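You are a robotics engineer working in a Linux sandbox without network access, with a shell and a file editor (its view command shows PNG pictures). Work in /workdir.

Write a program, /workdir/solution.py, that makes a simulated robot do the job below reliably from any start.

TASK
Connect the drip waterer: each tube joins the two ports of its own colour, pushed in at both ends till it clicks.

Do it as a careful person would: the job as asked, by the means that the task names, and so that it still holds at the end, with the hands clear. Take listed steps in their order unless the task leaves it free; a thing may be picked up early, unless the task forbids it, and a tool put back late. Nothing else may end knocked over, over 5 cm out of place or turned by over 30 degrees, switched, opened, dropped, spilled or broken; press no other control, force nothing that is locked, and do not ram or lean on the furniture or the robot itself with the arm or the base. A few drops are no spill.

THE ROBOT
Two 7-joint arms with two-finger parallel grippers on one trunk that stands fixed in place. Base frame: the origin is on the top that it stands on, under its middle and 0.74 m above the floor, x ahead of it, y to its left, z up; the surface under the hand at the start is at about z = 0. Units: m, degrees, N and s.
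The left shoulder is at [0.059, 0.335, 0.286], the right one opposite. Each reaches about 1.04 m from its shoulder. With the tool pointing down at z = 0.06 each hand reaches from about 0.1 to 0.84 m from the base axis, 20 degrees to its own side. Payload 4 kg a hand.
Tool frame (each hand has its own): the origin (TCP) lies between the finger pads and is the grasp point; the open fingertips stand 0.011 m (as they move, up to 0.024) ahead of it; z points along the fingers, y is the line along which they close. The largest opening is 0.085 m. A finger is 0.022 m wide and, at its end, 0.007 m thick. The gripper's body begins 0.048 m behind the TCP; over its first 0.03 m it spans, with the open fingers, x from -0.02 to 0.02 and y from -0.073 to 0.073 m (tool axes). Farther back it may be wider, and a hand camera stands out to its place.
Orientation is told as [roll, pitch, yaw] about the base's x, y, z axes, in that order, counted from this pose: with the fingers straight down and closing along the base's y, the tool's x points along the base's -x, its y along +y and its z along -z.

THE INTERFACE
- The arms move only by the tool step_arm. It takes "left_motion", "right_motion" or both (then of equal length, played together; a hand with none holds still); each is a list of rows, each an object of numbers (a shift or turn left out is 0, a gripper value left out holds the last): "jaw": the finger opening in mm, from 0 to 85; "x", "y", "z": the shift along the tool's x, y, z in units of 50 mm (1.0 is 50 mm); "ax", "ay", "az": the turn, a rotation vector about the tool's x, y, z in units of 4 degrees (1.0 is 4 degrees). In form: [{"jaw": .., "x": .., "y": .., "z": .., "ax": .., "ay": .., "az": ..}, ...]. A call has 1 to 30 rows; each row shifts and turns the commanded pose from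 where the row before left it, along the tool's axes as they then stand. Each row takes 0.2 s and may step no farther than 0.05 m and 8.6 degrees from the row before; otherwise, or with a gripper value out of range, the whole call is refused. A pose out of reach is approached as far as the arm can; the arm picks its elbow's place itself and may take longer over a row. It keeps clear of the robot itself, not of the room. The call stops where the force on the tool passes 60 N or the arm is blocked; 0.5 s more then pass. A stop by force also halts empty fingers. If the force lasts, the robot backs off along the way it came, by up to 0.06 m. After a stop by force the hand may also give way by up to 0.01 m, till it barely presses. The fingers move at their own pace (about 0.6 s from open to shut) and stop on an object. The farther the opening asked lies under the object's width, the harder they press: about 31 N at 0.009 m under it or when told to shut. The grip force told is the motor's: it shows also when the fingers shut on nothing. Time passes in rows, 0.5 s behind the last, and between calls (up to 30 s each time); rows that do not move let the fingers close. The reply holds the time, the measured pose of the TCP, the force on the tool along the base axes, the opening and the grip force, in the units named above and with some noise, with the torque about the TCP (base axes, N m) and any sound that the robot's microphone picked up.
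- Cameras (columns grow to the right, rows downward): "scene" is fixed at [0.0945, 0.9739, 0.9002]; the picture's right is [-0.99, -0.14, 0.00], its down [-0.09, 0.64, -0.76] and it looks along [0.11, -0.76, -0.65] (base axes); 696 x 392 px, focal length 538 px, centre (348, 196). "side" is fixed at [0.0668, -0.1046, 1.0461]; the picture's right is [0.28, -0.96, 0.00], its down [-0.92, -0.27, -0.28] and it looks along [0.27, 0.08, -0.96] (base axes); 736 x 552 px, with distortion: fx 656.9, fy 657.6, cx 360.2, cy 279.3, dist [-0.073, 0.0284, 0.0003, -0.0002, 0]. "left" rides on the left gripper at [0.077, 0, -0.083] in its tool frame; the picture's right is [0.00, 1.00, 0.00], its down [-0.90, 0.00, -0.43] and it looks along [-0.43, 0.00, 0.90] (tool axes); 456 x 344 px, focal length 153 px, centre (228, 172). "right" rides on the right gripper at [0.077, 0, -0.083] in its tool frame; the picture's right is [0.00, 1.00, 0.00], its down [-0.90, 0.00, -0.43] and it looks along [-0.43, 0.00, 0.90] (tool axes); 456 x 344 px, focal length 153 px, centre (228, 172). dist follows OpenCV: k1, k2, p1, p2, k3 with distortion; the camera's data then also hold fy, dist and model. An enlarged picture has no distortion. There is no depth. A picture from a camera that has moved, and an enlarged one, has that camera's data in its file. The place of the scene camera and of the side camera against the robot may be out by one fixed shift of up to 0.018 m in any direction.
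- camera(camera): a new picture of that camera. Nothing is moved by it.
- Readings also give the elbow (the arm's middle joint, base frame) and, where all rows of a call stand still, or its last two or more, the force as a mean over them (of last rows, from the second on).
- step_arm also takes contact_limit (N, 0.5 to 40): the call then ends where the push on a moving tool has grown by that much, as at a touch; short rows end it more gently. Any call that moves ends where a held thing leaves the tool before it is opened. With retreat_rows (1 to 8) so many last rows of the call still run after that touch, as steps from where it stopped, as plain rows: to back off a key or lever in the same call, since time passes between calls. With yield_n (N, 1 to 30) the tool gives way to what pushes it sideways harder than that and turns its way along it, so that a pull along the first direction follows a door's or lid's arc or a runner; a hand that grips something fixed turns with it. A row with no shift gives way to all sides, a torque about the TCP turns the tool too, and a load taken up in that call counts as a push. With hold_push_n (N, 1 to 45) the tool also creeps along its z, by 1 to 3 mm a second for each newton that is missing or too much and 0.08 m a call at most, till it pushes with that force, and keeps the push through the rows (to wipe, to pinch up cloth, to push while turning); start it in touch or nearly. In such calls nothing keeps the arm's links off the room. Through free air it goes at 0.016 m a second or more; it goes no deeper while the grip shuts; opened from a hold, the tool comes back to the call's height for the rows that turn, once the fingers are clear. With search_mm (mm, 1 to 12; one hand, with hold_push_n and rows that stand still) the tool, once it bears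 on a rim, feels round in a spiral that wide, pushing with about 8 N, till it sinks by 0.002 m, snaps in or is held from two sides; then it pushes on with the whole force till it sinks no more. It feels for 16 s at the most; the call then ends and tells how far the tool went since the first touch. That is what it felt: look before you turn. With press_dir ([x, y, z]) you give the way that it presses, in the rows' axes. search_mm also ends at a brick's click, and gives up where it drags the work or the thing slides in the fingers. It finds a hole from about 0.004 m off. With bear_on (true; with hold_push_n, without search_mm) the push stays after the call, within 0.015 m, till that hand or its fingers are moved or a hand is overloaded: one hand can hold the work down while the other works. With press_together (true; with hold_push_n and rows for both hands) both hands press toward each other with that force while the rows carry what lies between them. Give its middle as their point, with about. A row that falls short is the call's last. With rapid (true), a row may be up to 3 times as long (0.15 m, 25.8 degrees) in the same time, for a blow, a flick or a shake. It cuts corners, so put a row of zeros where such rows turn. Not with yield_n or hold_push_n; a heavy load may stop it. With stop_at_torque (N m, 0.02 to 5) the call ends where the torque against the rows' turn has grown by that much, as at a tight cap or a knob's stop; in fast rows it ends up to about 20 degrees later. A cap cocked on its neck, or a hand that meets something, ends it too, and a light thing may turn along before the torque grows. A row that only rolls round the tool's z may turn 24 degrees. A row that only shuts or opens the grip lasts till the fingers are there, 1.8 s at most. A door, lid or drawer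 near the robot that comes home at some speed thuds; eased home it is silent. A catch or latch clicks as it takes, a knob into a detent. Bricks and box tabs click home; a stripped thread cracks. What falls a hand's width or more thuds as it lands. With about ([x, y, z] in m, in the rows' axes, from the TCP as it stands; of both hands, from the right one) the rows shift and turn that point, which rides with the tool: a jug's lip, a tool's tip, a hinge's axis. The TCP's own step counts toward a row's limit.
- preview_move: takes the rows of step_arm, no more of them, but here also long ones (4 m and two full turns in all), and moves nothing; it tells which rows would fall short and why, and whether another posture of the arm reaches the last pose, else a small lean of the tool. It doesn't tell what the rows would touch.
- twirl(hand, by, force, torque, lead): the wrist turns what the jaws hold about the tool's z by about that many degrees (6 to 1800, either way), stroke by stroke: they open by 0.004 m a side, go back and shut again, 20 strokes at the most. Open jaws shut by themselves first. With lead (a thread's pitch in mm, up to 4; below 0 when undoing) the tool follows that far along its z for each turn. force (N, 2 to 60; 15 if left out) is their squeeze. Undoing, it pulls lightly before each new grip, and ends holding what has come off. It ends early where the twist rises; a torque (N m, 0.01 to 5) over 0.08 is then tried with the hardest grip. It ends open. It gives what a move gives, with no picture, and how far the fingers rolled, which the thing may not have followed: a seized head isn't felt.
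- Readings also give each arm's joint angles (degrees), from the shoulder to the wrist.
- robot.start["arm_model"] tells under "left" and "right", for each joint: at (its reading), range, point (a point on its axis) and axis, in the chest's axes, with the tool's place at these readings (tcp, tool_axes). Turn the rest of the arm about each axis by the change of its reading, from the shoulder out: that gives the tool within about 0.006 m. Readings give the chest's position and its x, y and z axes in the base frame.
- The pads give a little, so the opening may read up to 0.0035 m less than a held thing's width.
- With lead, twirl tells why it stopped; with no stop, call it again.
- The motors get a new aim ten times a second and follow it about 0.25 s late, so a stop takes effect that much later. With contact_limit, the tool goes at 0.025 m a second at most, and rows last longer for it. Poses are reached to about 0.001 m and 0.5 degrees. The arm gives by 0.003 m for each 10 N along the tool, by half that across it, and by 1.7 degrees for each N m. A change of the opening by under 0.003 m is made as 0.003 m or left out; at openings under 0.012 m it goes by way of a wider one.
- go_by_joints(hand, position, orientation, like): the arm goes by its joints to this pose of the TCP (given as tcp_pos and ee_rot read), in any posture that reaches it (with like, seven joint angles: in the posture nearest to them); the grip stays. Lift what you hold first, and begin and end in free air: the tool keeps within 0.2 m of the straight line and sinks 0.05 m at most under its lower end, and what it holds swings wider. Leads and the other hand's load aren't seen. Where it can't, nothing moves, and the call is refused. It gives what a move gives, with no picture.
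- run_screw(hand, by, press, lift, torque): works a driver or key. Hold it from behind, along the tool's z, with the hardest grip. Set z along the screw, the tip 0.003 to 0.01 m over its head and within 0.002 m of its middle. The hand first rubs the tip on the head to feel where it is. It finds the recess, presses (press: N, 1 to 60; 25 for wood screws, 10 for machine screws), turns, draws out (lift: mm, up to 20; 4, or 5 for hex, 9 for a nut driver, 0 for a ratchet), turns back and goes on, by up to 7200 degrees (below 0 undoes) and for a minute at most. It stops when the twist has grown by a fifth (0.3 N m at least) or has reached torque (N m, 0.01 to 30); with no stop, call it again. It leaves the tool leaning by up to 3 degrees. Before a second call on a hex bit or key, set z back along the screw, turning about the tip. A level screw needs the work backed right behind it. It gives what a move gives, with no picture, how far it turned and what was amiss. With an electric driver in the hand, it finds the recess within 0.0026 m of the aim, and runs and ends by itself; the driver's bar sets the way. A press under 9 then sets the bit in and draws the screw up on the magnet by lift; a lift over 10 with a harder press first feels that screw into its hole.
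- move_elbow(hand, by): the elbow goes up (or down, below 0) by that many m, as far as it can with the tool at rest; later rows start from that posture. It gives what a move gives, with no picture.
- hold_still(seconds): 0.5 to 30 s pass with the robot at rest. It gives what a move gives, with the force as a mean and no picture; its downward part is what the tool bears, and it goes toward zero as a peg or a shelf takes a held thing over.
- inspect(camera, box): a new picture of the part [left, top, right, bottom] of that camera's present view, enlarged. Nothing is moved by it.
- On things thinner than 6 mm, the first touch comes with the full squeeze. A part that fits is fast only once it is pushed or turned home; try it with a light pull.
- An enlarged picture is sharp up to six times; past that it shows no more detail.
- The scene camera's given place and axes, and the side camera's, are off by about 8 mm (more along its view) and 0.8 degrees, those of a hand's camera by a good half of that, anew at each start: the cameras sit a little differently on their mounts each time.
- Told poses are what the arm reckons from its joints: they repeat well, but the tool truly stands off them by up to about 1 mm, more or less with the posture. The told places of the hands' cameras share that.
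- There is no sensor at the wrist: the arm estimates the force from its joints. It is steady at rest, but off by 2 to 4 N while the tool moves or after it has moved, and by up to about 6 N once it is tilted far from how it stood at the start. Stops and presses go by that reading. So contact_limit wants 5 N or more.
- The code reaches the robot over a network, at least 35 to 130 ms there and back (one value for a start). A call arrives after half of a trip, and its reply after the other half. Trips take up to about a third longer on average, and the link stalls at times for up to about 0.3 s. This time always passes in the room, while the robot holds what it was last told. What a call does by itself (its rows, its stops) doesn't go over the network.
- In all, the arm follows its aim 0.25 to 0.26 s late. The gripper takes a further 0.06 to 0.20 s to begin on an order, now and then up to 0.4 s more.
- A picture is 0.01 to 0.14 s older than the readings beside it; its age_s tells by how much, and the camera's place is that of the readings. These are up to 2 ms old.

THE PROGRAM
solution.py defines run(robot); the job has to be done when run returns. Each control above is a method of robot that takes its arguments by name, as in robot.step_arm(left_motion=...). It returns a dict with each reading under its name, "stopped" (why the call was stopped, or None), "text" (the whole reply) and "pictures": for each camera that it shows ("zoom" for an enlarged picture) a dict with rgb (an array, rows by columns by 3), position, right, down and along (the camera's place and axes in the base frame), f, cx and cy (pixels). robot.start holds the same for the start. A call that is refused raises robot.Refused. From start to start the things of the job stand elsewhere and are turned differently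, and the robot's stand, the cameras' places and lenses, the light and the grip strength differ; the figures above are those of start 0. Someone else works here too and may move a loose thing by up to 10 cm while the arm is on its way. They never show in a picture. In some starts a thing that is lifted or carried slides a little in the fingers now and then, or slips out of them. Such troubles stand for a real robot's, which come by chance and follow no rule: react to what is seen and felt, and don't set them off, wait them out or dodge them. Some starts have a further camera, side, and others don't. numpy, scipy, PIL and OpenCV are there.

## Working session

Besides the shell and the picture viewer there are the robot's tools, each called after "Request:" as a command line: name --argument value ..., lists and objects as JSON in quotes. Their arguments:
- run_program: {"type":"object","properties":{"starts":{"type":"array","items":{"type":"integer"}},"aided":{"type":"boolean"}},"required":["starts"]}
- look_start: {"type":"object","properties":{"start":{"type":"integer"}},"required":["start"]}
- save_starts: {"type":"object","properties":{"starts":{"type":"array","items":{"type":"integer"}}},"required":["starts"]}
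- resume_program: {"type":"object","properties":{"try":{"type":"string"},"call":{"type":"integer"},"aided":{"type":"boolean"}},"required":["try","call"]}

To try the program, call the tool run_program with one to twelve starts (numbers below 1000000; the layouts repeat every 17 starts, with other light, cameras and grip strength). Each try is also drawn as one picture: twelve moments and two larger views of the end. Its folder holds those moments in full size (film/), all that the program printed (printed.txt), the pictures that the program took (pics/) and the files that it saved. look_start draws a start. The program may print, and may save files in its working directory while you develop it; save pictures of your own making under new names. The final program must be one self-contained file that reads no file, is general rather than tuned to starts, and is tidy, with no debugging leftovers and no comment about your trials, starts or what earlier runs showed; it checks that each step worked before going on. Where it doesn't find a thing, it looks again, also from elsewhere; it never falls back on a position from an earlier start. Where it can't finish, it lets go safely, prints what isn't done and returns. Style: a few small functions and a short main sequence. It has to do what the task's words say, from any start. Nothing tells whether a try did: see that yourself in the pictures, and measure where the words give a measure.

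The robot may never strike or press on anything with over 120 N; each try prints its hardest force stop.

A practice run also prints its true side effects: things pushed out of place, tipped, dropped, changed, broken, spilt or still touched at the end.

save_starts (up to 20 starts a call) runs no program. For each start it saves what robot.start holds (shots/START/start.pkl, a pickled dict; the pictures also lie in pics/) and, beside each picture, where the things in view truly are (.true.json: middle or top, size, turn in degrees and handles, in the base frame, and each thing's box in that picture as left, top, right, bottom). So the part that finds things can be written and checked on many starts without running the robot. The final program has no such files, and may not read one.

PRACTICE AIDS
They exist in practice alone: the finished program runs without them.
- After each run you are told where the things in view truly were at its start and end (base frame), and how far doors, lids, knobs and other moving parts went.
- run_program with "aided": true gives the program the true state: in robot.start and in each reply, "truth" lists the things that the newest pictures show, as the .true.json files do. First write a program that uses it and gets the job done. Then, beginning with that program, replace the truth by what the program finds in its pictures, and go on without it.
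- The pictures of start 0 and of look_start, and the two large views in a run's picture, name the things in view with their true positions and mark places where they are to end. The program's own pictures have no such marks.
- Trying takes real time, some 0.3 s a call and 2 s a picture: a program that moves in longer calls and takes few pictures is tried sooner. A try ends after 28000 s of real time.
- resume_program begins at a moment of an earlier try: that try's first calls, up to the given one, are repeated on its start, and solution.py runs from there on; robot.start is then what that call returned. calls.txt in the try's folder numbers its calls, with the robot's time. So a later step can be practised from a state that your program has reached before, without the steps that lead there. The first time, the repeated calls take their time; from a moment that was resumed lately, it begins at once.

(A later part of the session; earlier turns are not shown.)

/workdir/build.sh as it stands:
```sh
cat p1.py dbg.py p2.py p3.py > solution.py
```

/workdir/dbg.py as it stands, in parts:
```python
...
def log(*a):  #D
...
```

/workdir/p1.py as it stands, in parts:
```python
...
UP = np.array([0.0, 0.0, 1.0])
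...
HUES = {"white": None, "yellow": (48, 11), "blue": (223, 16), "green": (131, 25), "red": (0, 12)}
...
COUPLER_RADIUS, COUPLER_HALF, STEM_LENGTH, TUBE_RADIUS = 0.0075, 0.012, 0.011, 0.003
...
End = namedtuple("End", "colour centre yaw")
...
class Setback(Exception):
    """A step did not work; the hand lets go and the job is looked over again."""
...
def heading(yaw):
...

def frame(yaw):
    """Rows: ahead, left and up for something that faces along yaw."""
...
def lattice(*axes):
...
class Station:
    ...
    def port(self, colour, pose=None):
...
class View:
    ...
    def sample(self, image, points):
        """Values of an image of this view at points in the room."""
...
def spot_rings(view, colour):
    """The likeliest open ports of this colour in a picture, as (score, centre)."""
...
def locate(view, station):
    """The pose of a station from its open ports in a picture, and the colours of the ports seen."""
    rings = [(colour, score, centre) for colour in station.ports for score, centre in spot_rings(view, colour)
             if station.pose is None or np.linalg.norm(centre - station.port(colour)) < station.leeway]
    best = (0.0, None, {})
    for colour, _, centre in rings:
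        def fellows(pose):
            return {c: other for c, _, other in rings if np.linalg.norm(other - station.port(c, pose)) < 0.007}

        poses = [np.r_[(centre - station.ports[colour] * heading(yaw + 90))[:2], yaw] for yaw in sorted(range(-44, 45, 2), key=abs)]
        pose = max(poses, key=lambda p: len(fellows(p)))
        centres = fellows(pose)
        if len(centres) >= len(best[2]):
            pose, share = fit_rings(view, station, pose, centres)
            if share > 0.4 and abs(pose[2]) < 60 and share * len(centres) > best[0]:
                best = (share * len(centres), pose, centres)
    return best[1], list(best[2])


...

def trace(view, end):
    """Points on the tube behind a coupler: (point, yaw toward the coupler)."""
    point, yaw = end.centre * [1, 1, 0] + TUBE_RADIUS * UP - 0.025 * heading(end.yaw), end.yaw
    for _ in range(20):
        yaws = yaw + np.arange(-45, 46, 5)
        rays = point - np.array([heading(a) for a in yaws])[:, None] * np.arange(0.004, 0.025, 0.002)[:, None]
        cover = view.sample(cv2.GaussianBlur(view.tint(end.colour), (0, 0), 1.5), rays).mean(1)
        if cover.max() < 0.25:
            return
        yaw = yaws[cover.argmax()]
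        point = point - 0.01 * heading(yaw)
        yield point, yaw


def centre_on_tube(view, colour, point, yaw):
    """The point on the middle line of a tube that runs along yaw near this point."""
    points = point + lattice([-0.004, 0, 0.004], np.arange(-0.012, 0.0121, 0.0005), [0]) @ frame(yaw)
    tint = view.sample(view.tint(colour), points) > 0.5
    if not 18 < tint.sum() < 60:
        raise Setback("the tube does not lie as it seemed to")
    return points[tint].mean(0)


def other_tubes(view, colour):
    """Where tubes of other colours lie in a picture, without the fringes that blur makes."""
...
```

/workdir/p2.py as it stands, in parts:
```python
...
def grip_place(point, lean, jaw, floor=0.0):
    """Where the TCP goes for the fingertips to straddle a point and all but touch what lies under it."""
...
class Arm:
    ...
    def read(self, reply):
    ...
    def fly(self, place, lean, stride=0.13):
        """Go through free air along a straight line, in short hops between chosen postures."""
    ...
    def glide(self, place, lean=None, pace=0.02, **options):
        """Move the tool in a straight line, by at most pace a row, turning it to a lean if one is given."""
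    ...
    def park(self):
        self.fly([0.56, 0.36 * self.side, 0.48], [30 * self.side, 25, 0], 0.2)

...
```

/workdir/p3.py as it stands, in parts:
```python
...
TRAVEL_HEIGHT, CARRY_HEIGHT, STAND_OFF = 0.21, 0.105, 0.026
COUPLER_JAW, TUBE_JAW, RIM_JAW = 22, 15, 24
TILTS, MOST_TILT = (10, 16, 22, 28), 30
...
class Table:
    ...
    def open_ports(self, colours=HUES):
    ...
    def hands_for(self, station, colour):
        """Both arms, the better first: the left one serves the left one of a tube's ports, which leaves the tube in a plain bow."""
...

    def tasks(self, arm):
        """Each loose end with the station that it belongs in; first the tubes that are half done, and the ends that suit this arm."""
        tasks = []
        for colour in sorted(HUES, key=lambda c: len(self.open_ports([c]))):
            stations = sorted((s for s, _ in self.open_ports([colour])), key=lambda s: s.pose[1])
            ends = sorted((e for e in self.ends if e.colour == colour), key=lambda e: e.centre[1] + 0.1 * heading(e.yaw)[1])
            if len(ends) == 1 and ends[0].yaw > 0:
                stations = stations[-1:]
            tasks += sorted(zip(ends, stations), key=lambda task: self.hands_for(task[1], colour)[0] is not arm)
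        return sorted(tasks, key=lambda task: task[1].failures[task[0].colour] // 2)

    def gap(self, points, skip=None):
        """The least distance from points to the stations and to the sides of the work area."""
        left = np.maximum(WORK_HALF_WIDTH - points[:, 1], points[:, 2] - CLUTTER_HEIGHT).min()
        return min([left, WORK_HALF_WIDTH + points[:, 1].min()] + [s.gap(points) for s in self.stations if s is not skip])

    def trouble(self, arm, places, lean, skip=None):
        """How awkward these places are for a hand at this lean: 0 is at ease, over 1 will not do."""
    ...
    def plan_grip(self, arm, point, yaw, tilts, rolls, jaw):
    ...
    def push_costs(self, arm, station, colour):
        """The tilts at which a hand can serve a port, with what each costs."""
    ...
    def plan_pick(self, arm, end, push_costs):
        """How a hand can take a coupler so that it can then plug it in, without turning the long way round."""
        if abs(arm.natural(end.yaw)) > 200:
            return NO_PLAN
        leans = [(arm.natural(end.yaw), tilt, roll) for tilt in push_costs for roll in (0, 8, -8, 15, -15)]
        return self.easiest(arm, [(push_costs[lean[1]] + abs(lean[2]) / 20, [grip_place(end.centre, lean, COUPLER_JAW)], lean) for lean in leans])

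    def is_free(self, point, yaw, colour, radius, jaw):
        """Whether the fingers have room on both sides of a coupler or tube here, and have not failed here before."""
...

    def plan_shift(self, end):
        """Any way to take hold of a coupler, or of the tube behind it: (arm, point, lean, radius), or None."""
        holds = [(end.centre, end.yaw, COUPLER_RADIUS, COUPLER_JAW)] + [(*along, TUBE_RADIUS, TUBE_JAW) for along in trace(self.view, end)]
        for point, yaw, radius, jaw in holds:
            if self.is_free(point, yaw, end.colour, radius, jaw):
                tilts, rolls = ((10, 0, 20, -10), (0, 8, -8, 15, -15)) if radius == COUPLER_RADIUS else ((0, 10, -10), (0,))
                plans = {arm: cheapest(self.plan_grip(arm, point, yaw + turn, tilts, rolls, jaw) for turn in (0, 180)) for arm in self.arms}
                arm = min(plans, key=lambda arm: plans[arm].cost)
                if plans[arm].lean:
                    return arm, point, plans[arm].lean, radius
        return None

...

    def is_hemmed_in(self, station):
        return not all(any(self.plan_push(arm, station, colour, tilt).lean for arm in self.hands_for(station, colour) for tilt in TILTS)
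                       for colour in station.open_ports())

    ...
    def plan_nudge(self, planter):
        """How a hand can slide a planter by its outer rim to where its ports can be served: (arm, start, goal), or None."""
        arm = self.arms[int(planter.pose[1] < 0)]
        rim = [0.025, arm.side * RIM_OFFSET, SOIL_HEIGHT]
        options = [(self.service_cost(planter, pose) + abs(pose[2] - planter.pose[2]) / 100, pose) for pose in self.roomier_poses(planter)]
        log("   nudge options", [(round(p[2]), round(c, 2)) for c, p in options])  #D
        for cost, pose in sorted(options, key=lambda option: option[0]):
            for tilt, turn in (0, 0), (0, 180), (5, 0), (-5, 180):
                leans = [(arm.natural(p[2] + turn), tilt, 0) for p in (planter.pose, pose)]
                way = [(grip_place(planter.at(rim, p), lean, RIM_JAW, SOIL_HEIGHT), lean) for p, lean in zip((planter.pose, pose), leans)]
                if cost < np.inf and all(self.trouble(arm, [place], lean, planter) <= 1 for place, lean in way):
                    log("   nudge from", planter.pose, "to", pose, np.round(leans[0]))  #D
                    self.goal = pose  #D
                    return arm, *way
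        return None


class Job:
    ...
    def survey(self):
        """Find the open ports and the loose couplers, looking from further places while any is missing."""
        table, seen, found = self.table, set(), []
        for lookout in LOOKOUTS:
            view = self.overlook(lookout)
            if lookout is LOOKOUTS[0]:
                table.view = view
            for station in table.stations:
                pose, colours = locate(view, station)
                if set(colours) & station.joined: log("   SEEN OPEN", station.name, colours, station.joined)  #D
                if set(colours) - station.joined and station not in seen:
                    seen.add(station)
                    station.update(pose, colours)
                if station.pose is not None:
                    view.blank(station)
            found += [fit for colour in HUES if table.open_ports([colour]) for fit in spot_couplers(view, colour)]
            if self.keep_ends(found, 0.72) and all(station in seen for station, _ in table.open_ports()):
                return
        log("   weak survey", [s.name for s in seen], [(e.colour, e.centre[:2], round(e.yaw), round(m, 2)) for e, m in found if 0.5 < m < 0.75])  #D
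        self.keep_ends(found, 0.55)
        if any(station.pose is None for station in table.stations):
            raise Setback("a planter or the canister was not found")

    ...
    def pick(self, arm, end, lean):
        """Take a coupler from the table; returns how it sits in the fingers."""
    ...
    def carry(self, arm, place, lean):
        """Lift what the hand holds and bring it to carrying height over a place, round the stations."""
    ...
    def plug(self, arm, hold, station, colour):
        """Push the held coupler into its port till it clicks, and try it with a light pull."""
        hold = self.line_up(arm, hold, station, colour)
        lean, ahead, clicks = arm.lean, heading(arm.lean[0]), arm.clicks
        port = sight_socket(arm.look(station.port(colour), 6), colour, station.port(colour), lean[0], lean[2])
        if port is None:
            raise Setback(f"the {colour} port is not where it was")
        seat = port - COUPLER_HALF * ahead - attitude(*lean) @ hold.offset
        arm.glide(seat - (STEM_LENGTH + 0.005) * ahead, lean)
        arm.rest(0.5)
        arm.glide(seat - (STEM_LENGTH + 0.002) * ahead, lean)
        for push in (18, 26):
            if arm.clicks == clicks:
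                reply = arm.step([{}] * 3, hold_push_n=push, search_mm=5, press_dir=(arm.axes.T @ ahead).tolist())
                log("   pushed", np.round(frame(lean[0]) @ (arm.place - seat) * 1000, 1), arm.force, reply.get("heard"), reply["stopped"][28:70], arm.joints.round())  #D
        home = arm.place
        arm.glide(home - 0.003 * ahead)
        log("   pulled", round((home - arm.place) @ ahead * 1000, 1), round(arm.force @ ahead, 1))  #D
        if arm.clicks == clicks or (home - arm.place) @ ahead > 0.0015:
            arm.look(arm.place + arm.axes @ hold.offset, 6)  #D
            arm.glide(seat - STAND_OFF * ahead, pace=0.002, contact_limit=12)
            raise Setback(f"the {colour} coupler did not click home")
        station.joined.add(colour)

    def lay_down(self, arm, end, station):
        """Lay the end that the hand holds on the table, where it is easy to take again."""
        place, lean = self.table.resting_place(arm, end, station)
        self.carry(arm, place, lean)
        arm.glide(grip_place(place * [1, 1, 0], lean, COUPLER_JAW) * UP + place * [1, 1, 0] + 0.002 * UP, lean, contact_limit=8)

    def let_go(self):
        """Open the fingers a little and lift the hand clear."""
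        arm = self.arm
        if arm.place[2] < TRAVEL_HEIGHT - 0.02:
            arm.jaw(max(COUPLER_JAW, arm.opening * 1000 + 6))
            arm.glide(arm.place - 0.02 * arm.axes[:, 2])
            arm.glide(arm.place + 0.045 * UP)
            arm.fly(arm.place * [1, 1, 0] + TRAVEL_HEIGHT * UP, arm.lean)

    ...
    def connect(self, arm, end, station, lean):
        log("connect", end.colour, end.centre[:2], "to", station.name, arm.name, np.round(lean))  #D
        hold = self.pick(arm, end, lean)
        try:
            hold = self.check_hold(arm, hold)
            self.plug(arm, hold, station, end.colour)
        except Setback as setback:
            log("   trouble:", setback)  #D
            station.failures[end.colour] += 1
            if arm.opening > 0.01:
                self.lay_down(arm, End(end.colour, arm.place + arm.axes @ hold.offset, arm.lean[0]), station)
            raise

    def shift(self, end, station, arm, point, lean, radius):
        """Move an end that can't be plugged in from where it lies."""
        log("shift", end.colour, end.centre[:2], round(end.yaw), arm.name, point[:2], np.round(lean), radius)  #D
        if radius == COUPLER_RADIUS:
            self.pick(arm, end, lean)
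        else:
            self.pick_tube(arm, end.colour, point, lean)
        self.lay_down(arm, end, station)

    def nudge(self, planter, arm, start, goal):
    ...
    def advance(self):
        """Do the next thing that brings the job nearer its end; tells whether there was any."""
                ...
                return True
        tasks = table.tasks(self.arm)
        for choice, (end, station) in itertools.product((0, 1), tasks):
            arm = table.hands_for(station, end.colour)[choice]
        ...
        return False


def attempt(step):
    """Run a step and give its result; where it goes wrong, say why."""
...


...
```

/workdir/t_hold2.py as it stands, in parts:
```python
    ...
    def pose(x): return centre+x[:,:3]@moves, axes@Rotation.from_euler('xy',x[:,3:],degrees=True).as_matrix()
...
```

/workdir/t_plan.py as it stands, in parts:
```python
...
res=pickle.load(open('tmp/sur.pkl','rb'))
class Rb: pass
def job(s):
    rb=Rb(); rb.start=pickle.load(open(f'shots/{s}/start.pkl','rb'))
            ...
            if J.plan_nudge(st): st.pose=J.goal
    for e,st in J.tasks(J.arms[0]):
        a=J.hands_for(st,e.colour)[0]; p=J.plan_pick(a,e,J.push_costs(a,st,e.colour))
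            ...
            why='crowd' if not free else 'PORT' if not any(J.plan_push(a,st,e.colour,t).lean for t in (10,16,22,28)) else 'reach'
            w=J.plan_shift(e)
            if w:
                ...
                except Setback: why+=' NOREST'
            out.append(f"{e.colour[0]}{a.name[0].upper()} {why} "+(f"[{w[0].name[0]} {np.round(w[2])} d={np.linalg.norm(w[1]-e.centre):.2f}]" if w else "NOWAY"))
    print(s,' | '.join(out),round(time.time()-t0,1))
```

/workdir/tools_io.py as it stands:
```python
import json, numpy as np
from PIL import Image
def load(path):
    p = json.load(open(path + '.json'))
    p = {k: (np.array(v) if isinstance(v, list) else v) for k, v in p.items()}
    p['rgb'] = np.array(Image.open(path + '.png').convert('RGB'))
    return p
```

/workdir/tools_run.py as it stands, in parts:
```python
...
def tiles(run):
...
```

```bash
cd /workdir && python -c "
from tools_run import *
print(len(tiles('runs/013_start19')))"; python tools_run.py runs/013_start19 2 0 10 16 -3
```

```text
37
```

View /workdir/tmp/a.png

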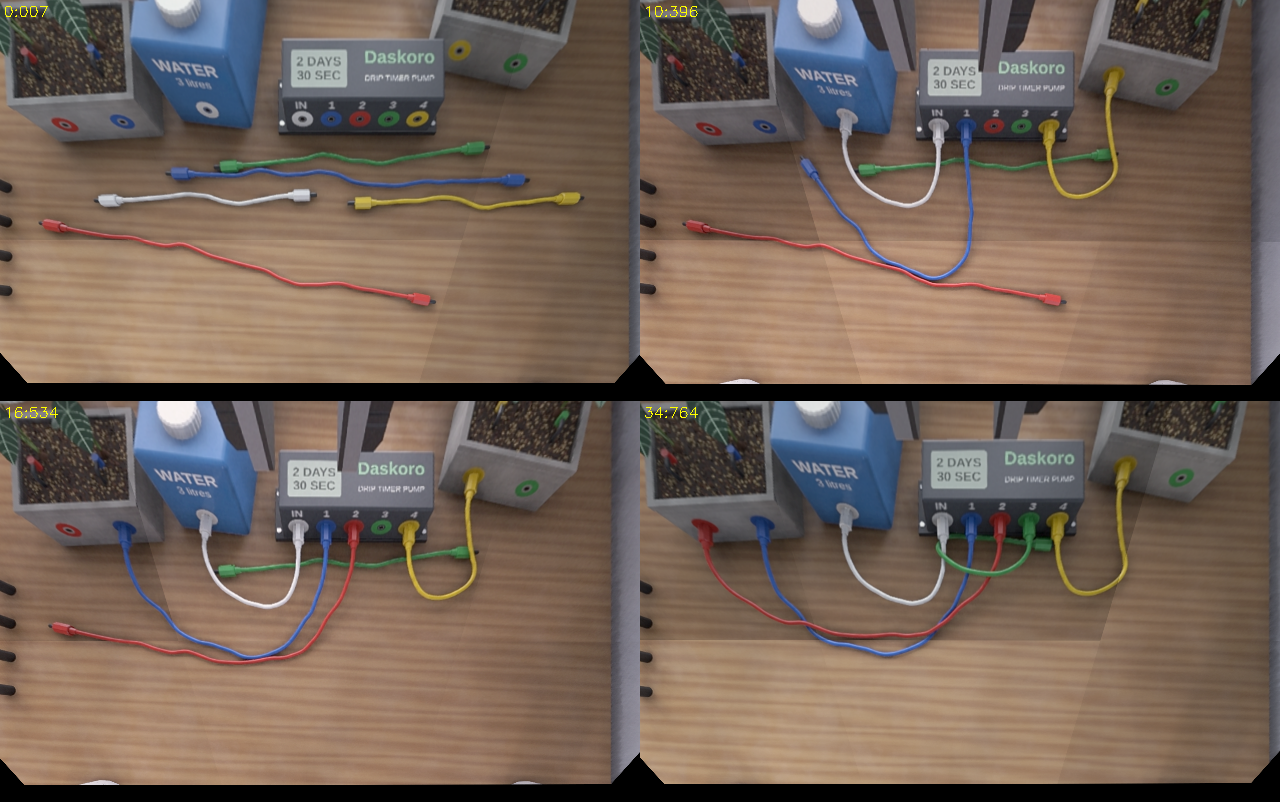

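```bash
cd /workdir && python - <<'E'
s=open('p1.py').read()
s=s.replace("for colour in station.ports for score, centre in spot_rings(view, colour)","for colour in station.open_ports() for score, centre in spot_rings(view, colour)")
old=s[s.index("def trace(view, end):"):s.index("def centre_on_tube")]
new='''def trace(view, colour, point, yaw):
    """Follow a tube back from a point on it, also under other tubes: yields (point, yaw toward where it came from)."""
    tint = cv2.GaussianBlur(view.tint(colour), (0, 0), 1.5)
    for _ in range(60):
        for spread, reach in (45, np.arange(0.004, 0.025, 0.002)), (25, np.arange(0.025, 0.06, 0.002)):
            yaws = yaw + np.arange(-spread, spread + 1, 5)
            cover = view.sample(tint, point - np.array([heading(a) for a in yaws])[:, None] * reach[:, None]).mean(1)
            if cover.max() > 0.25:
                break
        else:
            return
        yaw = yaws[cover.argmax()]
        point = point - 0.01 * heading(yaw)
        if view.sample(tint, point + np.outer([-0.008, 0, 0.008], heading(yaw))).min() > 0.25:
            yield point, yaw


'''
s=s.replace(old,new)
open('p1.py','w').write(s)

s=open('p2.py').read()
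s=s.replace("self.fly([0.56, 0.36 * self.side, 0.48], [30 * self.side, 25, 0], 0.2)","self.fly([0.52, 0.36 * self.side, 0.57], [35 * self.side, 25, 0], 0.2)")
open('p2.py','w').write(s)

s=open('p3.py').read()
s=s.replace("COUPLER_JAW, TUBE_JAW, RIM_JAW = 22, 15, 24","COUPLER_JAW, TUBE_JAW, RIM_JAW = 22, 13, 24")
s=s.replace("rim = [0.025, arm.side","rim = [0.045, arm.side")
old=s[s.index("    def tasks(self, arm):"):s.index("    def gap(self, points, skip=None):")]
new='''    def urgency(self, colour):
        """Sorts the tubes: troublesome ones last, half-done ones first, then those that the others would be plugged in over."""
        ports = self.open_ports([colour])
        lane = np.mean([end.centre[0] for end in self.ends if end.colour == colour] or 0)
        return sum(station.failures[colour] for station, _ in ports) // 3, len(ports), min(self.pump.pose[0] - lane, 0.09)

    def tasks(self, colour, arm):
        """The loose ends of a tube, each with the station that it belongs in; first the one that suits this arm."""
        stations = sorted((s for s, _ in self.open_ports([colour])), key=lambda s: s.pose[1])
        ends = sorted((e for e in self.ends if e.colour == colour), key=lambda e: e.centre[1] + 0.1 * heading(e.yaw)[1])
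        if len(ends) == 1 and ends[0].yaw > 0:
            stations = stations[-1:]
        return sorted(zip(ends, stations), key=lambda task: self.hands_for(task[1], colour)[0] is not arm)

'''
s=s.replace(old,new)
s=s.replace("for tilt in push_costs for roll in (0, 8, -8, 15, -15)]","for tilt in push_costs for roll in (0, 8, -8)]")
old=s[s.index("    def plan_shift(self, end):"):s.index("    def is_hemmed_in")]
new='''    def plan_shift(self, end, station):
        """A way to move an end by its coupler or by the tube behind it: (arm, point, lean, radius, rest), or None."""
        tail = end.centre * [1, 1, 0] + TUBE_RADIUS * UP - 0.025 * heading(end.yaw)
        holds = [(end.centre, end.yaw, COUPLER_RADIUS, COUPLER_JAW)]
        holds += [(*along, TUBE_RADIUS, TUBE_JAW) for along in itertools.islice(trace(self.view, end.colour, tail, end.yaw), 25)]
        for point, yaw, radius, jaw in holds:
            if self.is_free(point, yaw, end.colour, radius, jaw):
                tilts, rolls = ((10, 0, 20, -10), (0, 8, -8)) if radius == COUPLER_RADIUS else ((0, 10, -10), (0,))
                plans = [(arm, self.plan_grip(arm, point, yaw + turn, tilts, rolls, jaw)) for arm in self.arms for turn in (0, 180)]
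                for arm, (_, lean) in sorted(plans, key=lambda plan: plan[1].cost + 3 * max(0, -plan[0].side * point[1]))[:2]:
                    if lean and (rest := self.resting_place(arm, grip_place(point, lean, jaw), lean, end, station)):
                        return arm, point, lean, radius, rest
        return None

    def resting_place(self, arm, place, lean, end, station):
        """Where a hand that holds an end from this place and lean can lay it down so that it is easy to take: (place, lean), or None."""
        others, partner = other_tubes(self.view, end.colour), self.partner(station, end.colour)
        anchor = partner.port(end.colour)
        tether = np.linalg.norm([end.centre - anchor, station.port(end.colour) - anchor], axis=1).max() if end.colour in partner.joined else 1
        patch, options = lattice(np.arange(-0.07, 0.04, 0.003), np.arange(-0.03, 0.031, 0.003), [0]), []
        for centre in lattice(np.arange(0.24, 0.41, 0.02), np.arange(-0.3, 0.31, 0.02), [COUPLER_RADIUS]):
            distance = np.linalg.norm((centre - end.centre)[:2])
            if 0.03 < distance < 0.3 and np.linalg.norm(centre - anchor) < tether and self.gap(centre[None]) > 0.06:
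                for turn in range(-90, 91, 30):
                    crowding = self.view.sample(others, centre + patch @ frame(end.yaw + turn)).mean()
                    options.append((distance + abs(turn) / 900 + abs(centre[0] - 0.34) / 2 + abs(centre[1]) / 4 + 3 * crowding, turn, centre))
        takers = ((taker, self.push_costs(taker, station, end.colour)) for taker in self.hands_for(station, end.colour))
        taker, costs = next((pair for pair in takers if pair[1]), (arm, {16: 0}))
        for _, turn, centre in sorted(options, key=lambda option: option[0])[:200]:
            level = (lean[0] + turn, np.clip(lean[1], -10, 28), 0)
            spot = grip_place((centre + (place - end.centre) @ frame(turn)) * [1, 1, 0], level, COUPLER_JAW) + 0.002 * UP
            if (self.trouble(arm, [spot], level) < 0.9
                    and self.plan_pick(taker, End(end.colour, centre, end.yaw + turn), costs).cost < min(costs.values()) + 0.9):
                log("   rest at", centre[:2], round(end.yaw + turn), round(_, 2))  #D
                return spot, level
        return None

'''
s=s.replace(old,new)
s=s.replace('''                if set(colours) & station.joined: log("   SEEN OPEN", station.name, colours, station.joined)  #D
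                if set(colours) - station.joined and station not in seen:''','''                if colours and station not in seen:''')
s=s.replace('''reply.get("heard"), reply["stopped"][28:70], arm.joints.round())  #D
''','''reply.get("heard"), str(reply["stopped"])[28:70], arm.joints.round())  #D
                if arm.opening < 0.01:
                    raise Setback(f"the {colour} coupler slipped out of the fingers")
''')
old=s[s.index("    def lay_down(self, arm, end, station):"):s.index("    def let_go(self):")]
new='''    def lay_down(self, arm, place, lean):
        self.carry(arm, place, lean)
        arm.glide(place, lean, contact_limit=8)

'''
s=s.replace(old,new)
s=s.replace('''        hold = self.pick(arm, end, lean)
        try:
''','''        hold = self.pick(arm, end, lean)
        origin = arm.place, arm.lean
        try:
''')
s=s.replace('''                self.lay_down(arm, End(end.colour, arm.place + arm.axes @ hold.offset, arm.lean[0]), station)
''','''                held = End(end.colour, arm.place + arm.axes @ hold.offset, arm.lean[0])
                self.lay_down(arm, *self.table.resting_place(arm, arm.place, arm.lean, held, station) or origin)
''')
s=s.replace("def shift(self, end, station, arm, point, lean, radius):","def shift(self, end, station, arm, point, lean, radius, rest):")
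s=s.replace('''        if radius == COUPLER_RADIUS:
            self.pick(arm, end, lean)''','''        station.failures[end.colour] += 0.5
        if radius == COUPLER_RADIUS:
            self.pick(arm, end, lean)''')
s=s.replace("        self.lay_down(arm, end, station)\n","        self.lay_down(arm, *rest)\n")
old=s[s.index("        tasks = table.tasks(self.arm)\n"):s.index("def attempt(step):")]
new='''        return any(self.work_on(colour) for colour in sorted(HUES, key=table.urgency))

    def work_on(self, colour):
        """Plug in an end of this tube, or else move one to where it can be taken; tells whether either could be tried."""
        table = self.table
        tasks = table.tasks(colour, self.arm)
        for choice, (end, station) in itertools.product((0, 1), tasks):
            arm = table.hands_for(station, colour)[choice]
            if table.is_free(end.centre, end.yaw, colour, COUPLER_RADIUS, COUPLER_JAW):
                if lean := table.plan_pick(arm, end, table.push_costs(arm, station, colour)).lean:
                    self.connect(arm, end, station, lean)
                    return True
            log("   no plan for", end.colour, end.centre[:2], round(end.yaw), station.name, arm.name)  #D
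        for end, station in tasks:
            if way := table.plan_shift(end, station):
                self.shift(end, station, *way)
                return True
        return False


'''
s=s.replace(old,new)
open('p3.py','w').write(s)

s=open('t_plan.py').read()
s=s.replace("for e,st in J.tasks(J.arms[0]):","for e,st in [t for c in sorted(HUES,key=J.urgency) for t in J.tasks(c,J.arms[0])]:")
old=s[s.index("            w=J.plan_shift(e)"):s.index("            out.append(f\"{e.colour[0]}{a.name[0].upper()} {why}")]
s=s.replace(old,"            w=J.plan_shift(e,st)\n")
s=s.replace("class Rb: pass","class Rb: pass\nif __name__=='__main__': log=lambda *a:0")
open('t_plan.py','w').write(s)
E
sh build.sh; (python t_plan.py 0 1 2 3 4 5 6 7 > tmp/p0.txt &  python t_plan.py 8 9 10 11 12 13 14 15 16 > tmp/p1.txt; wait); cat tmp/p0.txt tmp/p1.txt | sed 's/  */ /g' | cut -c1-330
```

```text
0 yL 16/0/0 0.0 | yR 16/8/-16 1.7 | wL 28/0/8 0.6 | wR 16/0/0 0.1 | bL 28/0/24 0.7 | bR 28/0/0 0.6 | gL 16/0/0 0.0 | gR 16/0/-24 1.6 | rL 28/8/24 2.8 | rR 28/-8/0 1.5 15.2
1 wL 28/0/8 0.4 | wR 16/0/0 0.2 | yL 22/0/0 0.1 | yR 16/0/-8 0.8 | bL 16/8/-8 1.6 | bR 16/0/0 0.2 | gL 16/0/0 0.0 | gR 16/-8/-24 1.2 | rL 22/8/24 2.0 | rR 28/-8/0 1.2 16.1
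2 gL crowd NOWAY | gR 10/8/-16 1.3 | bL 16/-8/8 0.9 | bR 16/0/0 0.2 | wL 28/0/16 0.6 | wR 16/0/0 0.1 | yL 16/0/0 0.0 | yR 28/0/0 0.7 | rL 16/8/8 1.2 | rR 28/0/0 0.3 22.1
3 wL 28/0/0 0.6 | wR 16/0/0 0.1 | yL crowd [r [-65. 10. 0.] d=0.04] | yR 22/0/-8 0.5 | bL 28/8/-24 1.7 | bR 22/0/0 0.2 | gL 16/0/0 0.0 | gR 16/0/-16 1.0 | rL reach [r [-272. 10. 8.] d=0.00] | rR 28/0/0 0.3 11.8
4 yL 16/-8/0 0.7 | yR 16/8/-16 0.9 | wL reach [l [80. 10. 0.] d=0.11] | wR 22/0/8 0.5 | bL 16/0/0 1.0 | bR reach [l [111. 0. 0.] d=0.15] | gL 16/0/0 0.0 | gR 16/-8/-24 1.4 | rL 22/8/24 2.5 | rR 28/-8/0 1.0 13.0
5 gL 10/-8/0 1.1 | gR reach [r [-88. 10. 0.] d=0.11] | wL reach [l [103. 10. -8.] d=0.00] | wR reach [l [100. -10. -8.] d=0.00] | yL 16/0/0 0.0 | yR 28/0/-8 0.7 | bL 10/0/24 0.8 | bR 28/-8/0 0.9 | rL reach [l [93. 20. 8.] d=0.00] | rR reach [l [272. 20. -8.] d=0.00] 19.6
6 yL 16/-8/0 1.1 | yR reach NOWAY | wL reach [l [270. 20. -8.] d=0.00] | wR 10/0/8 0.6 | bL 16/8/-8 1.4 | bR 22/0/0 0.3 | gL 16/0/0 0.0 | gR 16/0/-24 1.3 | rL 28/8/24 2.9 | rR 28/-8/0 1.3 13.5
7 gL reach [r [-100. -10. 0.] d=0.20] | gR 16/0/-16 0.4 | wL 28/0/16 0.6 | wR 28/0/8 0.6 | yL 16/0/0 0.0 | yR 28/0/8 1.2 | bL 22/0/-16 1.7 | bR 16/0/0 0.1 | rL reach [r [-254. 10. 0.] d=0.11] | rR 28/0/0 0.6 21.0
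8 wL 28/0/8 0.4 | wR crowd [r [-253. -10. 0.] d=0.05] | yL crowd [l [83. 0. 0.] d=0.04] | yR 22/0/-8 0.5 | bL crowd [r [-90. 0. 0.] d=0.04] | bR 28/-8/0 1.0 | gL 16/0/0 0.0 | gR 22/0/-24 0.9 | rL reach [r [-256. 10. 8.] d=0.00] | rR 16/0/-8 0.3 20.6
9 yL reach [r [-82. 10. 8.] d=0.00] | yR reach NOWAY | wL 28/0/0 0.4 | wR 16/0/0 0.1 | bL 16/8/-16 2.0 | bR 16/0/0 0.2 | gL 16/0/0 0.0 | gR 22/-8/-24 1.1 | rL 28/0/24 0.9 | rR reach [l [265. 20. -8.] d=0.00] 14.8
10 wL 28/0/24 0.7 | wR 28/0/0 0.2 | yL crowd [r [-80. 10. 0.] d=0.06] | yR 28/0/-8 0.7 | bL 22/8/8 1.2 | bR 22/0/0 0.2 | gL 16/-8/0 0.8 | gR 22/0/-24 0.7 | rL reach [r [-268. 10. 8.] d=0.00] | rR 28/0/0 0.3 19.4
11 yL reach [r [-81. 10. 8.] d=0.00] | yR reach NOWAY | gL 16/-8/0 0.4 | gR 16/0/-16 1.2 | wL 28/0/0 0.3 | wR crowd [l [103. 0. 0.] d=0.07] | bL 16/0/16 0.6 | bR crowd [r [-80. 0. 0.] d=0.04] | rL reach [r [-264. 10. 0.] d=0.13] | rR 28/0/0 0.4 19.1
12 wL 28/0/24 0.9 | wR 28/8/0 1.5 | yL crowd [r [-52. 0. 0.] d=0.04] | yR 22/0/-16 0.5 | bL 22/0/-8 0.9 | bR 28/-8/0 1.1 | gL 16/0/0 0.0 | gR 16/0/-24 0.6 | rL reach [r [-269. 10. 8.] d=0.00] | rR 28/0/0 0.3 15.8
13 wL 28/-8/8 0.8 | wR crowd [l [93. 0. 0.] d=0.06] | yL 28/-8/0 0.8 | yR 22/0/-24 0.8 | bL 28/0/-16 1.2 | bR 22/0/0 0.2 | gL 16/0/0 0.0 | gR 16/-8/-24 1.6 | rL 28/8/8 1.6 | rR 28/0/0 0.3 13.8
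14 wL 28/-8/8 1.4 | wR reach [l [101. -10. 0.] d=0.27] | yL 16/-8/0 0.4 | yR 22/0/-24 0.7 | bL 22/0/-8 1.3 | bR 16/8/0 0.8 | gL 16/0/0 0.1 | gR crowd [r [-100. 10. 0.] d=0.04] | rL 22/0/24 1.0 | rR reach [l [270. 10. -8.] d=0.00] 15.7
15 wL 28/0/8 0.4 | wR 16/0/0 0.1 | yL 16/0/-8 0.3 | yR 16/8/-8 1.2 | bL 28/0/-24 1.4 | bR 28/-8/0 1.1 | gL 22/-8/0 1.4 | gR 16/0/-16 1.1 | rL 10/8/8 1.5 | rR 28/0/0 0.3 10.3
16 yL reach [l [246. -10. 0.] d=0.16] | yR 10/0/0 1.2 | wL 28/0/24 1.0 | wR 28/0/16 0.6 | bL 28/0/-8 1.0 | bR 28/-8/0 0.7 | gL 16/0/0 0.0 | gR 28/0/-24 0.9 | rL 28/8/16 1.9 | rR 28/0/0 0.4 31.9
```

Request:
run_program --starts '[40,43,45,46,47,48,49,34,44,36,41,37]'

```text
start 40: the program ran to its end; ended at 673 s after 468 calls; force stops 0; side effects: none; picture: runs/015_start40/film.png
truly, at the start (base frame, m): red tube middle [0.193, 0.015, 0.003]; red coupler middle [0.201, 0.294, 0.007], turned -4.0 degrees; red coupler middle [0.185, -0.264, 0.007], turned -4.0 degrees; blue tube middle [0.293, 0.112, 0.003]; blue coupler middle [0.328, 0.359, 0.007], turned -10.0 degrees; blue coupler middle [0.257, -0.135, 0.007], turned -10.0 degrees; green tube middle [0.332, -0.193, 0.004]; green coupler middle [0.338, -0.008, 0.007], turned -3.0 degrees; green coupler middle [0.326, -0.377, 0.007], turned -3.0 degrees; yellow tube middle [0.437, -0.132, 0.004]; yellow coupler middle [0.422, 0.021, 0.007], turned 5.0 degrees; yellow coupler middle [0.452, -0.286, 0.007], turned 4.0 degrees; white tube middle [0.405, 0.074, 0.004]; white coupler middle [0.41, 0.219, 0.007], turned -3.0 degrees; white coupler middle [0.399, -0.07, 0.007], turned -4.0 degrees; water canister middle [0.573, 0.144, 0.083], turned -94.0 degrees
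truly, at the end (base frame, m): red tube middle [0.373, 0.146, 0.018]; red coupler middle [0.482, 0.35, 0.036], turned -86.0 degrees; red coupler middle [0.469, -0.055, 0.036], turned -147.0 degrees; blue tube middle [0.367, 0.122, 0.015]; blue coupler middle [0.487, 0.271, 0.036], turned 93.0 degrees; blue coupler middle [0.469, -0.015, 0.036], turned -153.0 degrees; green tube middle [0.388, -0.213, 0.027]; green coupler middle [0.469, -0.095, 0.036], turned -21.0 degrees; green coupler middle [0.467, -0.324, 0.036], turned -93.0 degrees; yellow tube middle [0.389, -0.197, 0.023]; yellow coupler middle [0.469, -0.135, 0.036], turned -84.0 degrees; yellow coupler middle [0.467, -0.244, 0.036], turned -91.0 degrees; white tube middle [0.387, 0.079, 0.028]; white coupler middle [0.448, 0.152, 0.036], turned 89.0 degrees; white coupler middle [0.469, 0.025, 0.036], turned 98.0 degrees
                                                                                                                                                                                                                                                                                                                                                                                                                                                                                                                                                                                                                                                                                                                                                                                                                                                                                                                                                                                                                                                                                                                                                                                                                                                                                                                                                                                                                                                                                                                                                             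                                                                                                                                                                                                                                                                                                                                                                                                                                                                                                                                                                                                                                                                                                                                                                                                                                                                                                                                                                                                                             
open: []

start 43: the program ran to its end; ended at 742 s after 506 calls; force stops 0; side effects: none; picture: runs/015_start43/film.png
truly, at the start (base frame, m): red tube middle [0.226, -0.047, 0.003]; red coupler middle [0.248, 0.232, 0.007], turned -6.0 degrees; red coupler middle [0.205, -0.325, 0.007], turned -7.0 degrees; blue tube middle [0.277, 0.1, 0.003]; blue coupler middle [0.291, 0.349, 0.007], turned -5.0 degrees; blue coupler middle [0.263, -0.149, 0.007], turned -5.0 degrees; green tube middle [0.33, -0.212, 0.004]; green coupler middle [0.295, -0.03, 0.007], turned 9.0 degrees; green coupler middle [0.365, -0.393, 0.007], turned 9.0 degrees; yellow tube middle [0.454, -0.271, 0.004]; yellow coupler middle [0.433, -0.118, 0.007], turned 7.0 degrees; yellow coupler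 middle [0.476, -0.424, 0.007], turned 7.0 degrees; white tube middle [0.405, 0.166, 0.004]; white coupler middle [0.429, 0.309, 0.007], turned -10.0 degrees; white coupler middle [0.382, 0.024, 0.007], turned -11.0 degrees; silver dragon planter middle [0.552, -0.29, 0.077], turned -100.0 degrees
truly, at the end (base frame, m): red tube middle [0.359, 0.125, 0.015]; red coupler middle [0.467, 0.336, 0.036], turned -67.0 degrees; red coupler middle [0.469, -0.055, 0.036], turned -123.0 degrees; blue tube middle [0.373, 0.107, 0.017]; blue coupler middle [0.498, 0.262, 0.036], turned 114.0 degrees; blue coupler middle [0.469, -0.015, 0.036], turned -143.0 degrees; green tube middle [0.388, -0.206, 0.021]; green coupler middle [0.469, -0.095, 0.036], turned -55.0 degrees; green coupler middle [0.471, -0.316, 0.036], turned -98.0 degrees; yellow tube middle [0.397, -0.193, 0.026]; yellow coupler middle [0.469, -0.135, 0.036], turned -52.0 degrees; yellow coupler middle [0.485, -0.237, 0.036], turned -107.0 degrees; white tube middle [0.398, 0.073, 0.027]; white coupler middle [0.477, 0.136, 0.036], turned -118.0 degrees; white coupler middle [0.469, 0.025, 0.036], turned -131.0 degrees
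                                                                                                                                                                                                                                                                                                                                                                                                                                                                                                                                                                                                                                                                                                                                                                                                                                                                                                                                                                                                                                                                                                                                                                                                                                                                                                                                                                                                                                                                                                                                                                                                                                                                                                                                                                                                                                                                                                                                                                                                                                                                                                                                                                                                                                                                                                                                                                                                                                                                                                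                                                                                          
open: []

start 45: the program ran to its end; ended at 885 s after 636 calls; force stops 0; side effects: none; picture: runs/015_start45/film.png
truly, at the start (base frame, m): red tube middle [0.209, 0.078, 0.003]; red coupler middle [0.182, 0.356, 0.007], turned 4.0 degrees; red coupler middle [0.236, -0.2, 0.007], turned 3.0 degrees; blue tube middle [0.371, 0.011, 0.003]; blue coupler middle [0.327, 0.257, 0.007], turned 8.0 degrees; blue coupler middle [0.415, -0.234, 0.007], turned 8.0 degrees; green tube middle [0.43, -0.236, 0.004]; green coupler middle [0.409, -0.053, 0.007], turned 5.0 degrees; green coupler middle [0.451, -0.42, 0.007], turned 5.0 degrees; yellow tube middle [0.46, -0.077, 0.004]; yellow coupler middle [0.438, 0.076, 0.007], turned 7.0 degrees; yellow coupler middle [0.482, -0.23, 0.007], turned 7.0 degrees; white tube middle [0.364, 0.243, 0.004]; white coupler middle [0.353, 0.387, 0.007], turned 3.0 degrees; white coupler middle [0.374, 0.099, 0.007], turned 3.0 degrees; silver dragon planter middle [0.582, -0.281, 0.077], turned -97.0 degrees
truly, at the end (base frame, m): red tube middle [0.369, 0.147, 0.018]; red coupler middle [0.469, 0.353, 0.036], turned -72.0 degrees; red coupler middle [0.469, -0.055, 0.036], turned -136.0 degrees; blue tube middle [0.36, 0.129, 0.014]; blue coupler middle [0.469, 0.273, 0.036], turned -88.0 degrees; blue coupler middle [0.469, -0.015, 0.036], turned -166.0 degrees; green tube middle [0.403, -0.21, 0.026]; green coupler middle [0.469, -0.095, 0.036], turned -85.0 degrees; green coupler middle [0.502, -0.312, 0.036], turned -98.0 degrees; yellow tube middle [0.413, -0.198, 0.022]; yellow coupler middle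 [0.469, -0.135, 0.036], turned -50.0 degrees; yellow coupler middle [0.511, -0.233, 0.036], turned 89.0 degrees; white tube middle [0.41, 0.086, 0.029]; white coupler middle [0.498, 0.149, 0.036], turned -28.0 degrees; white coupler middle [0.469, 0.025, 0.036], turned 92.0 degrees
                                                                                                                                                                                                                                                                                                                                                                                                                                                                                                                                                                                                                                                                                                                                                                                                                                                                                                                                                                                                                                                                                                                                                                                                                                                                                                                                                                                                                                                                                                                                                                                                                                                                                                                                                                                                                                                                                                                                                                                                                                                                                                                                                                                                    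                                                                                                                                                                                                                                                                                                                                                                                      
open: []

start 46: the program ran to its end; ended at 1339 s after 961 calls; force stops 0; side effects: none; picture: runs/015_start46/film.png
truly, at the start (base frame, m): red tube middle [0.249, 0.138, 0.004]; red coupler middle [0.246, 0.416, 0.007], turned 4.0 degrees; red coupler middle [0.261, -0.138, 0.007], turned 30.0 degrees; blue tube middle [0.252, -0.029, 0.003]; blue coupler middle [0.287, 0.213, 0.007], turned 1.0 degrees; blue coupler middle [0.215, -0.27, 0.007], turned -2.0 degrees; green tube middle [0.376, -0.071, 0.004]; green coupler middle [0.338, 0.109, 0.007], turned 8.0 degrees; green coupler middle [0.417, -0.251, 0.007], turned 10.0 degrees; yellow tube middle [0.341, -0.188, 0.004]; yellow coupler middle [0.276, -0.05, 0.007], turned 31.0 degrees; yellow coupler middle [0.375, -0.338, 0.007], turned 3.0 degrees; white tube middle [0.373, 0.227, 0.004]; white coupler middle [0.349, 0.37, 0.007], turned 8.0 degrees; white coupler middle [0.396, 0.085, 0.007], turned 8.0 degrees; silver dragon planter middle [0.573, -0.288, 0.077], turned -92.0 degrees
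truly, at the end (base frame, m): red tube middle [0.424, 0.118, 0.034]; red coupler middle [0.49, 0.359, 0.036], turned -92.0 degrees; red coupler middle [0.442, 0.005, 0.035], turned -13.0 degrees; blue tube middle [0.43, 0.077, 0.033]; blue coupler middle [0.494, 0.279, 0.036], turned -84.0 degrees; blue coupler middle [0.469, -0.015, 0.035], turned 64.0 degrees; green tube middle [0.432, -0.178, 0.028]; green coupler middle [0.469, -0.094, 0.036], turned 86.0 degrees; green coupler middle [0.496, -0.325, 0.036], turned 84.0 degrees; yellow tube middle [0.405, -0.203, 0.029]; yellow coupler middle [0.469, -0.135, 0.036], turned -62.0 degrees; yellow coupler middle [0.498, -0.246, 0.036], turned -93.0 degrees; white tube middle [0.39, 0.09, 0.034]; white coupler middle [0.453, 0.159, 0.036], turned -106.0 degrees; white coupler middle [0.469, 0.025, 0.037], turned 91.0 degrees
                                                                                                                                                                                                                                                                                                                                                                                                                                                                                                                                                                                                                                                                                                                                                                                                                                                                                                                                                                                                                                                                                                                                                                                                                                                                                                                                                                                                                                                                                                                                                                   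                                                                                                                                                                                                                                                                                                                                                                                                                                                                                                                                                                                                                                                                                                                                                                                                                                                                                                                                                                                                        
open: [('pump', 'red')]

start 47: the program ran to its end; ended at 685 s after 477 calls; force stops 0; side effects: none; picture: runs/015_start47/film.png
truly, at the start (base frame, m): red tube middle [0.265, 0.091, 0.003]; red coupler middle [0.278, 0.37, 0.007], turned -5.0 degrees; red coupler middle [0.253, -0.188, 0.007], turned -5.0 degrees; blue tube middle [0.345, 0.008, 0.003]; blue coupler middle [0.347, 0.257, 0.007], turned -2.0 degrees; blue coupler middle [0.314, -0.239, 0.007], turned -20.0 degrees; green tube middle [0.297, -0.145, 0.004]; green coupler middle [0.317, 0.038, 0.007], turned -4.0 degrees; green coupler middle [0.279, -0.328, 0.007], turned -5.0 degrees; yellow tube middle [0.377, -0.231, 0.004]; yellow coupler middle [0.431, -0.086, 0.007], turned -22.0 degrees; yellow coupler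 middle [0.323, -0.376, 0.007], turned -22.0 degrees; white tube middle [0.384, 0.168, 0.004]; white coupler middle [0.398, 0.312, 0.007], turned -7.0 degrees; white coupler middle [0.369, 0.024, 0.007], turned -7.0 degrees; silver dragon planter middle [0.514, -0.295, 0.077], turned -95.0 degrees
truly, at the end (base frame, m): red tube middle [0.404, 0.144, 0.018]; red coupler middle [0.546, 0.341, 0.036], turned -87.0 degrees; red coupler middle [0.469, -0.055, 0.036], turned -100.0 degrees; blue tube middle [0.405, 0.127, 0.015]; blue coupler middle [0.559, 0.262, 0.036], turned 100.0 degrees; blue coupler middle [0.469, -0.015, 0.036], turned -138.0 degrees; green tube middle [0.373, -0.208, 0.027]; green coupler middle [0.469, -0.095, 0.036], turned -39.0 degrees; green coupler middle [0.435, -0.328, 0.036], turned -99.0 degrees; yellow tube middle [0.377, -0.19, 0.023]; yellow coupler middle [0.469, -0.135, 0.036], turned -49.0 degrees; yellow coupler middle [0.442, -0.248, 0.036], turned -97.0 degrees; white tube middle [0.384, 0.072, 0.027]; white coupler middle [0.447, 0.136, 0.036], turned -85.0 degrees; white coupler middle [0.469, 0.025, 0.036], turned 91.0 degrees
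                                                                                                                                                                                                                                                                                                                                                                                                                                                                                                                                                                                                                                                                                                                                                                                                                                                                                                                                                                                                                                                                                                                                                                                                                                                                                                                                                                                                                                                                                                                                                                                                                                                                                                                                                                                                                                                                                                                                                                                                                                                                                                                                                                                                                                                                                                                                                                                                                                                                                                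                                                                                          
open: []

start 48: the program ran to its end; ended at 701 s after 502 calls; force stops 0; side effects: none; picture: runs/015_start48/film.png
truly, at the start (base frame, m): red tube middle [0.233, -0.074, 0.003]; red coupler middle [0.228, 0.206, 0.007], turned -1.0 degrees; red coupler middle [0.239, -0.353, 0.007], turned -1.0 degrees; blue tube middle [0.358, 0.051, 0.005]; blue coupler middle [0.307, 0.295, 0.007], turned 4.0 degrees; blue coupler middle [0.435, -0.185, 0.008], turned 116.0 degrees; green tube middle [0.287, -0.077, 0.004]; green coupler middle [0.318, 0.104, 0.007], turned -11.0 degrees; green coupler middle [0.256, -0.259, 0.007], turned -11.0 degrees; yellow tube middle [0.371, -0.204, 0.004]; yellow coupler middle [0.423, -0.059, 0.007], turned -31.0 degrees; yellow coupler middle [0.32, -0.35, 0.007], turned -23.0 degrees; white tube middle [0.434, 0.264, 0.004]; white coupler middle [0.413, 0.407, 0.007], turned 7.0 degrees; white coupler middle [0.454, 0.121, 0.007], turned 7.0 degrees; silver dragon planter middle [0.54, -0.278, 0.077], turned -89.0 degrees
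truly, at the end (base frame, m): red tube middle [0.367, 0.14, 0.018]; red coupler middle [0.474, 0.349, 0.036], turned -77.0 degrees; red coupler middle [0.469, -0.055, 0.036], turned 164.0 degrees; blue tube middle [0.368, 0.116, 0.015]; blue coupler middle [0.488, 0.27, 0.036], turned 98.0 degrees; blue coupler middle [0.469, -0.015, 0.036], turned 105.0 degrees; green tube middle [0.387, -0.212, 0.027]; green coupler middle [0.469, -0.095, 0.036], turned -40.0 degrees; green coupler middle [0.465, -0.32, 0.036], turned -91.0 degrees; yellow tube middle [0.388, -0.194, 0.022]; yellow coupler middle [0.469, -0.135, 0.036], turned -90.0 degrees; yellow coupler middle [0.464, -0.24, 0.036], turned -89.0 degrees; white tube middle [0.397, 0.085, 0.027]; white coupler middle [0.47, 0.156, 0.036], turned -92.0 degrees; white coupler middle [0.469, 0.025, 0.036], turned -139.0 degrees
                                                                                                                                                                                                                                                                                                                                                                                                                                                                                                                                                                                                                                                                                                                                                                                                                                                                                                                                                                                                                                                                                                                                                                                                                                                                                                                                                                                                                                                                                                                                                                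                                                                                                                                                                                                                                                                                                                                                                                                                                                                                                                                                                                                                                                                                                                                                                                                                                                                                                                                                                                                                          
open: []

start 49: the program ran to its end; ended at 788 s after 565 calls; force stops 0; side effects: none; picture: runs/015_start49/film.png
truly, at the start (base frame, m): red tube middle [0.262, 0.133, 0.005]; red coupler middle [0.296, 0.41, 0.007], turned -9.0 degrees; red coupler middle [0.226, -0.144, 0.007], turned -11.0 degrees; blue tube middle [0.249, -0.068, 0.003]; blue coupler middle [0.209, 0.178, 0.007], turned 5.0 degrees; blue coupler middle [0.278, -0.315, 0.007], turned 8.0 degrees; green tube middle [0.377, -0.2, 0.004]; green coupler middle [0.439, -0.029, 0.007], turned -13.0 degrees; green coupler middle [0.318, -0.372, 0.007], turned -9.0 degrees; yellow tube middle [0.375, -0.187, 0.006]; yellow coupler middle [0.379, -0.032, 0.007], turned -8.0 degrees; yellow coupler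 middle [0.378, -0.341, 0.007], turned 146.0 degrees; white tube middle [0.354, 0.209, 0.004]; white coupler middle [0.357, 0.354, 0.007], turned -3.0 degrees; white coupler middle [0.35, 0.065, 0.007], turned -3.0 degrees; water canister middle [0.595, 0.151, 0.083], turned -88.0 degrees
truly, at the end (base frame, m): red tube middle [0.392, 0.141, 0.018]; red coupler middle [0.525, 0.344, 0.036], turned -68.0 degrees; red coupler middle [0.469, -0.055, 0.036], turned -138.0 degrees; blue tube middle [0.4, 0.122, 0.016]; blue coupler middle [0.548, 0.268, 0.036], turned 108.0 degrees; blue coupler middle [0.469, -0.015, 0.036], turned -136.0 degrees; green tube middle [0.364, -0.188, 0.02]; green coupler middle [0.469, -0.095, 0.036], turned -35.0 degrees; green coupler middle [0.428, -0.297, 0.036], turned -107.0 degrees; yellow tube middle [0.378, -0.173, 0.025]; yellow coupler middle [0.469, -0.135, 0.036], turned 83.0 degrees; yellow coupler middle [0.449, -0.22, 0.036], turned -104.0 degrees; white tube middle [0.397, 0.08, 0.026]; white coupler middle [0.47, 0.148, 0.036], turned -89.0 degrees; white coupler middle [0.469, 0.025, 0.036], turned -80.0 degrees
                                                                                                                                                                                                                                                                                                                                                                                                                                                                                                                                                                                                                                                                                                                                                                                                                                                                                                                                                                                                                                                                                                                                                                                                                                                            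                                                                                                                                                                                                                                                                                                                                                                                                                                                                                                                                                                                                                                                                                                                                                                                                                                                                                                                                                                                                                                                                                                                                                                                                                                                                                                                              
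open: []

start 34: the program ran to its end; ended at 650 s after 474 calls; force stops 0; side effects: none; picture: runs/015_start34/film.png
truly, at the start (base frame, m): red tube middle [0.183, 0.018, 0.003]; red coupler middle [0.209, 0.297, 0.007], turned -7.0 degrees; red coupler middle [0.157, -0.26, 0.007], turned -7.0 degrees; blue tube middle [0.265, -0.01, 0.003]; blue coupler middle [0.286, 0.239, 0.007], turned -7.0 degrees; blue coupler middle [0.244, -0.258, 0.007], turned -7.0 degrees; green tube middle [0.349, -0.223, 0.004]; green coupler middle [0.324, -0.04, 0.007], turned 6.0 degrees; green coupler middle [0.375, -0.406, 0.007], turned 6.0 degrees; yellow tube middle [0.407, -0.216, 0.004]; yellow coupler middle [0.365, -0.067, 0.007], turned 15.0 degrees; yellow coupler middle [0.449, -0.365, 0.007], turned 15.0 degrees; white tube middle [0.346, 0.234, 0.004]; white coupler middle [0.293, 0.368, 0.007], turned 20.0 degrees; white coupler middle [0.398, 0.099, 0.007], turned 20.0 degrees; water canister middle [0.621, 0.134, 0.083], turned -98.0 degrees
truly, at the end (base frame, m): red tube middle [0.354, 0.135, 0.017]; red coupler middle [0.454, 0.343, 0.036], turned -80.0 degrees; red coupler middle [0.469, -0.055, 0.036], turned -127.0 degrees; blue tube middle [0.358, 0.114, 0.016]; blue coupler middle [0.471, 0.265, 0.036], turned -76.0 degrees; blue coupler middle [0.469, -0.015, 0.036], turned -98.0 degrees; green tube middle [0.406, -0.223, 0.029]; green coupler middle [0.469, -0.095, 0.036], turned -36.0 degrees; green coupler middle [0.492, -0.331, 0.036], turned -81.0 degrees; yellow tube middle [0.396, -0.208, 0.023]; yellow coupler middle [0.469, -0.135, 0.036], turned -56.0 degrees; yellow coupler middle [0.475, -0.253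, 0.036], turned -76.0 degrees; white tube middle [0.411, 0.091, 0.028]; white coupler middle [0.496, 0.151, 0.036], turned -95.0 degrees; white coupler middle [0.469, 0.025, 0.036], turned -130.0 degrees
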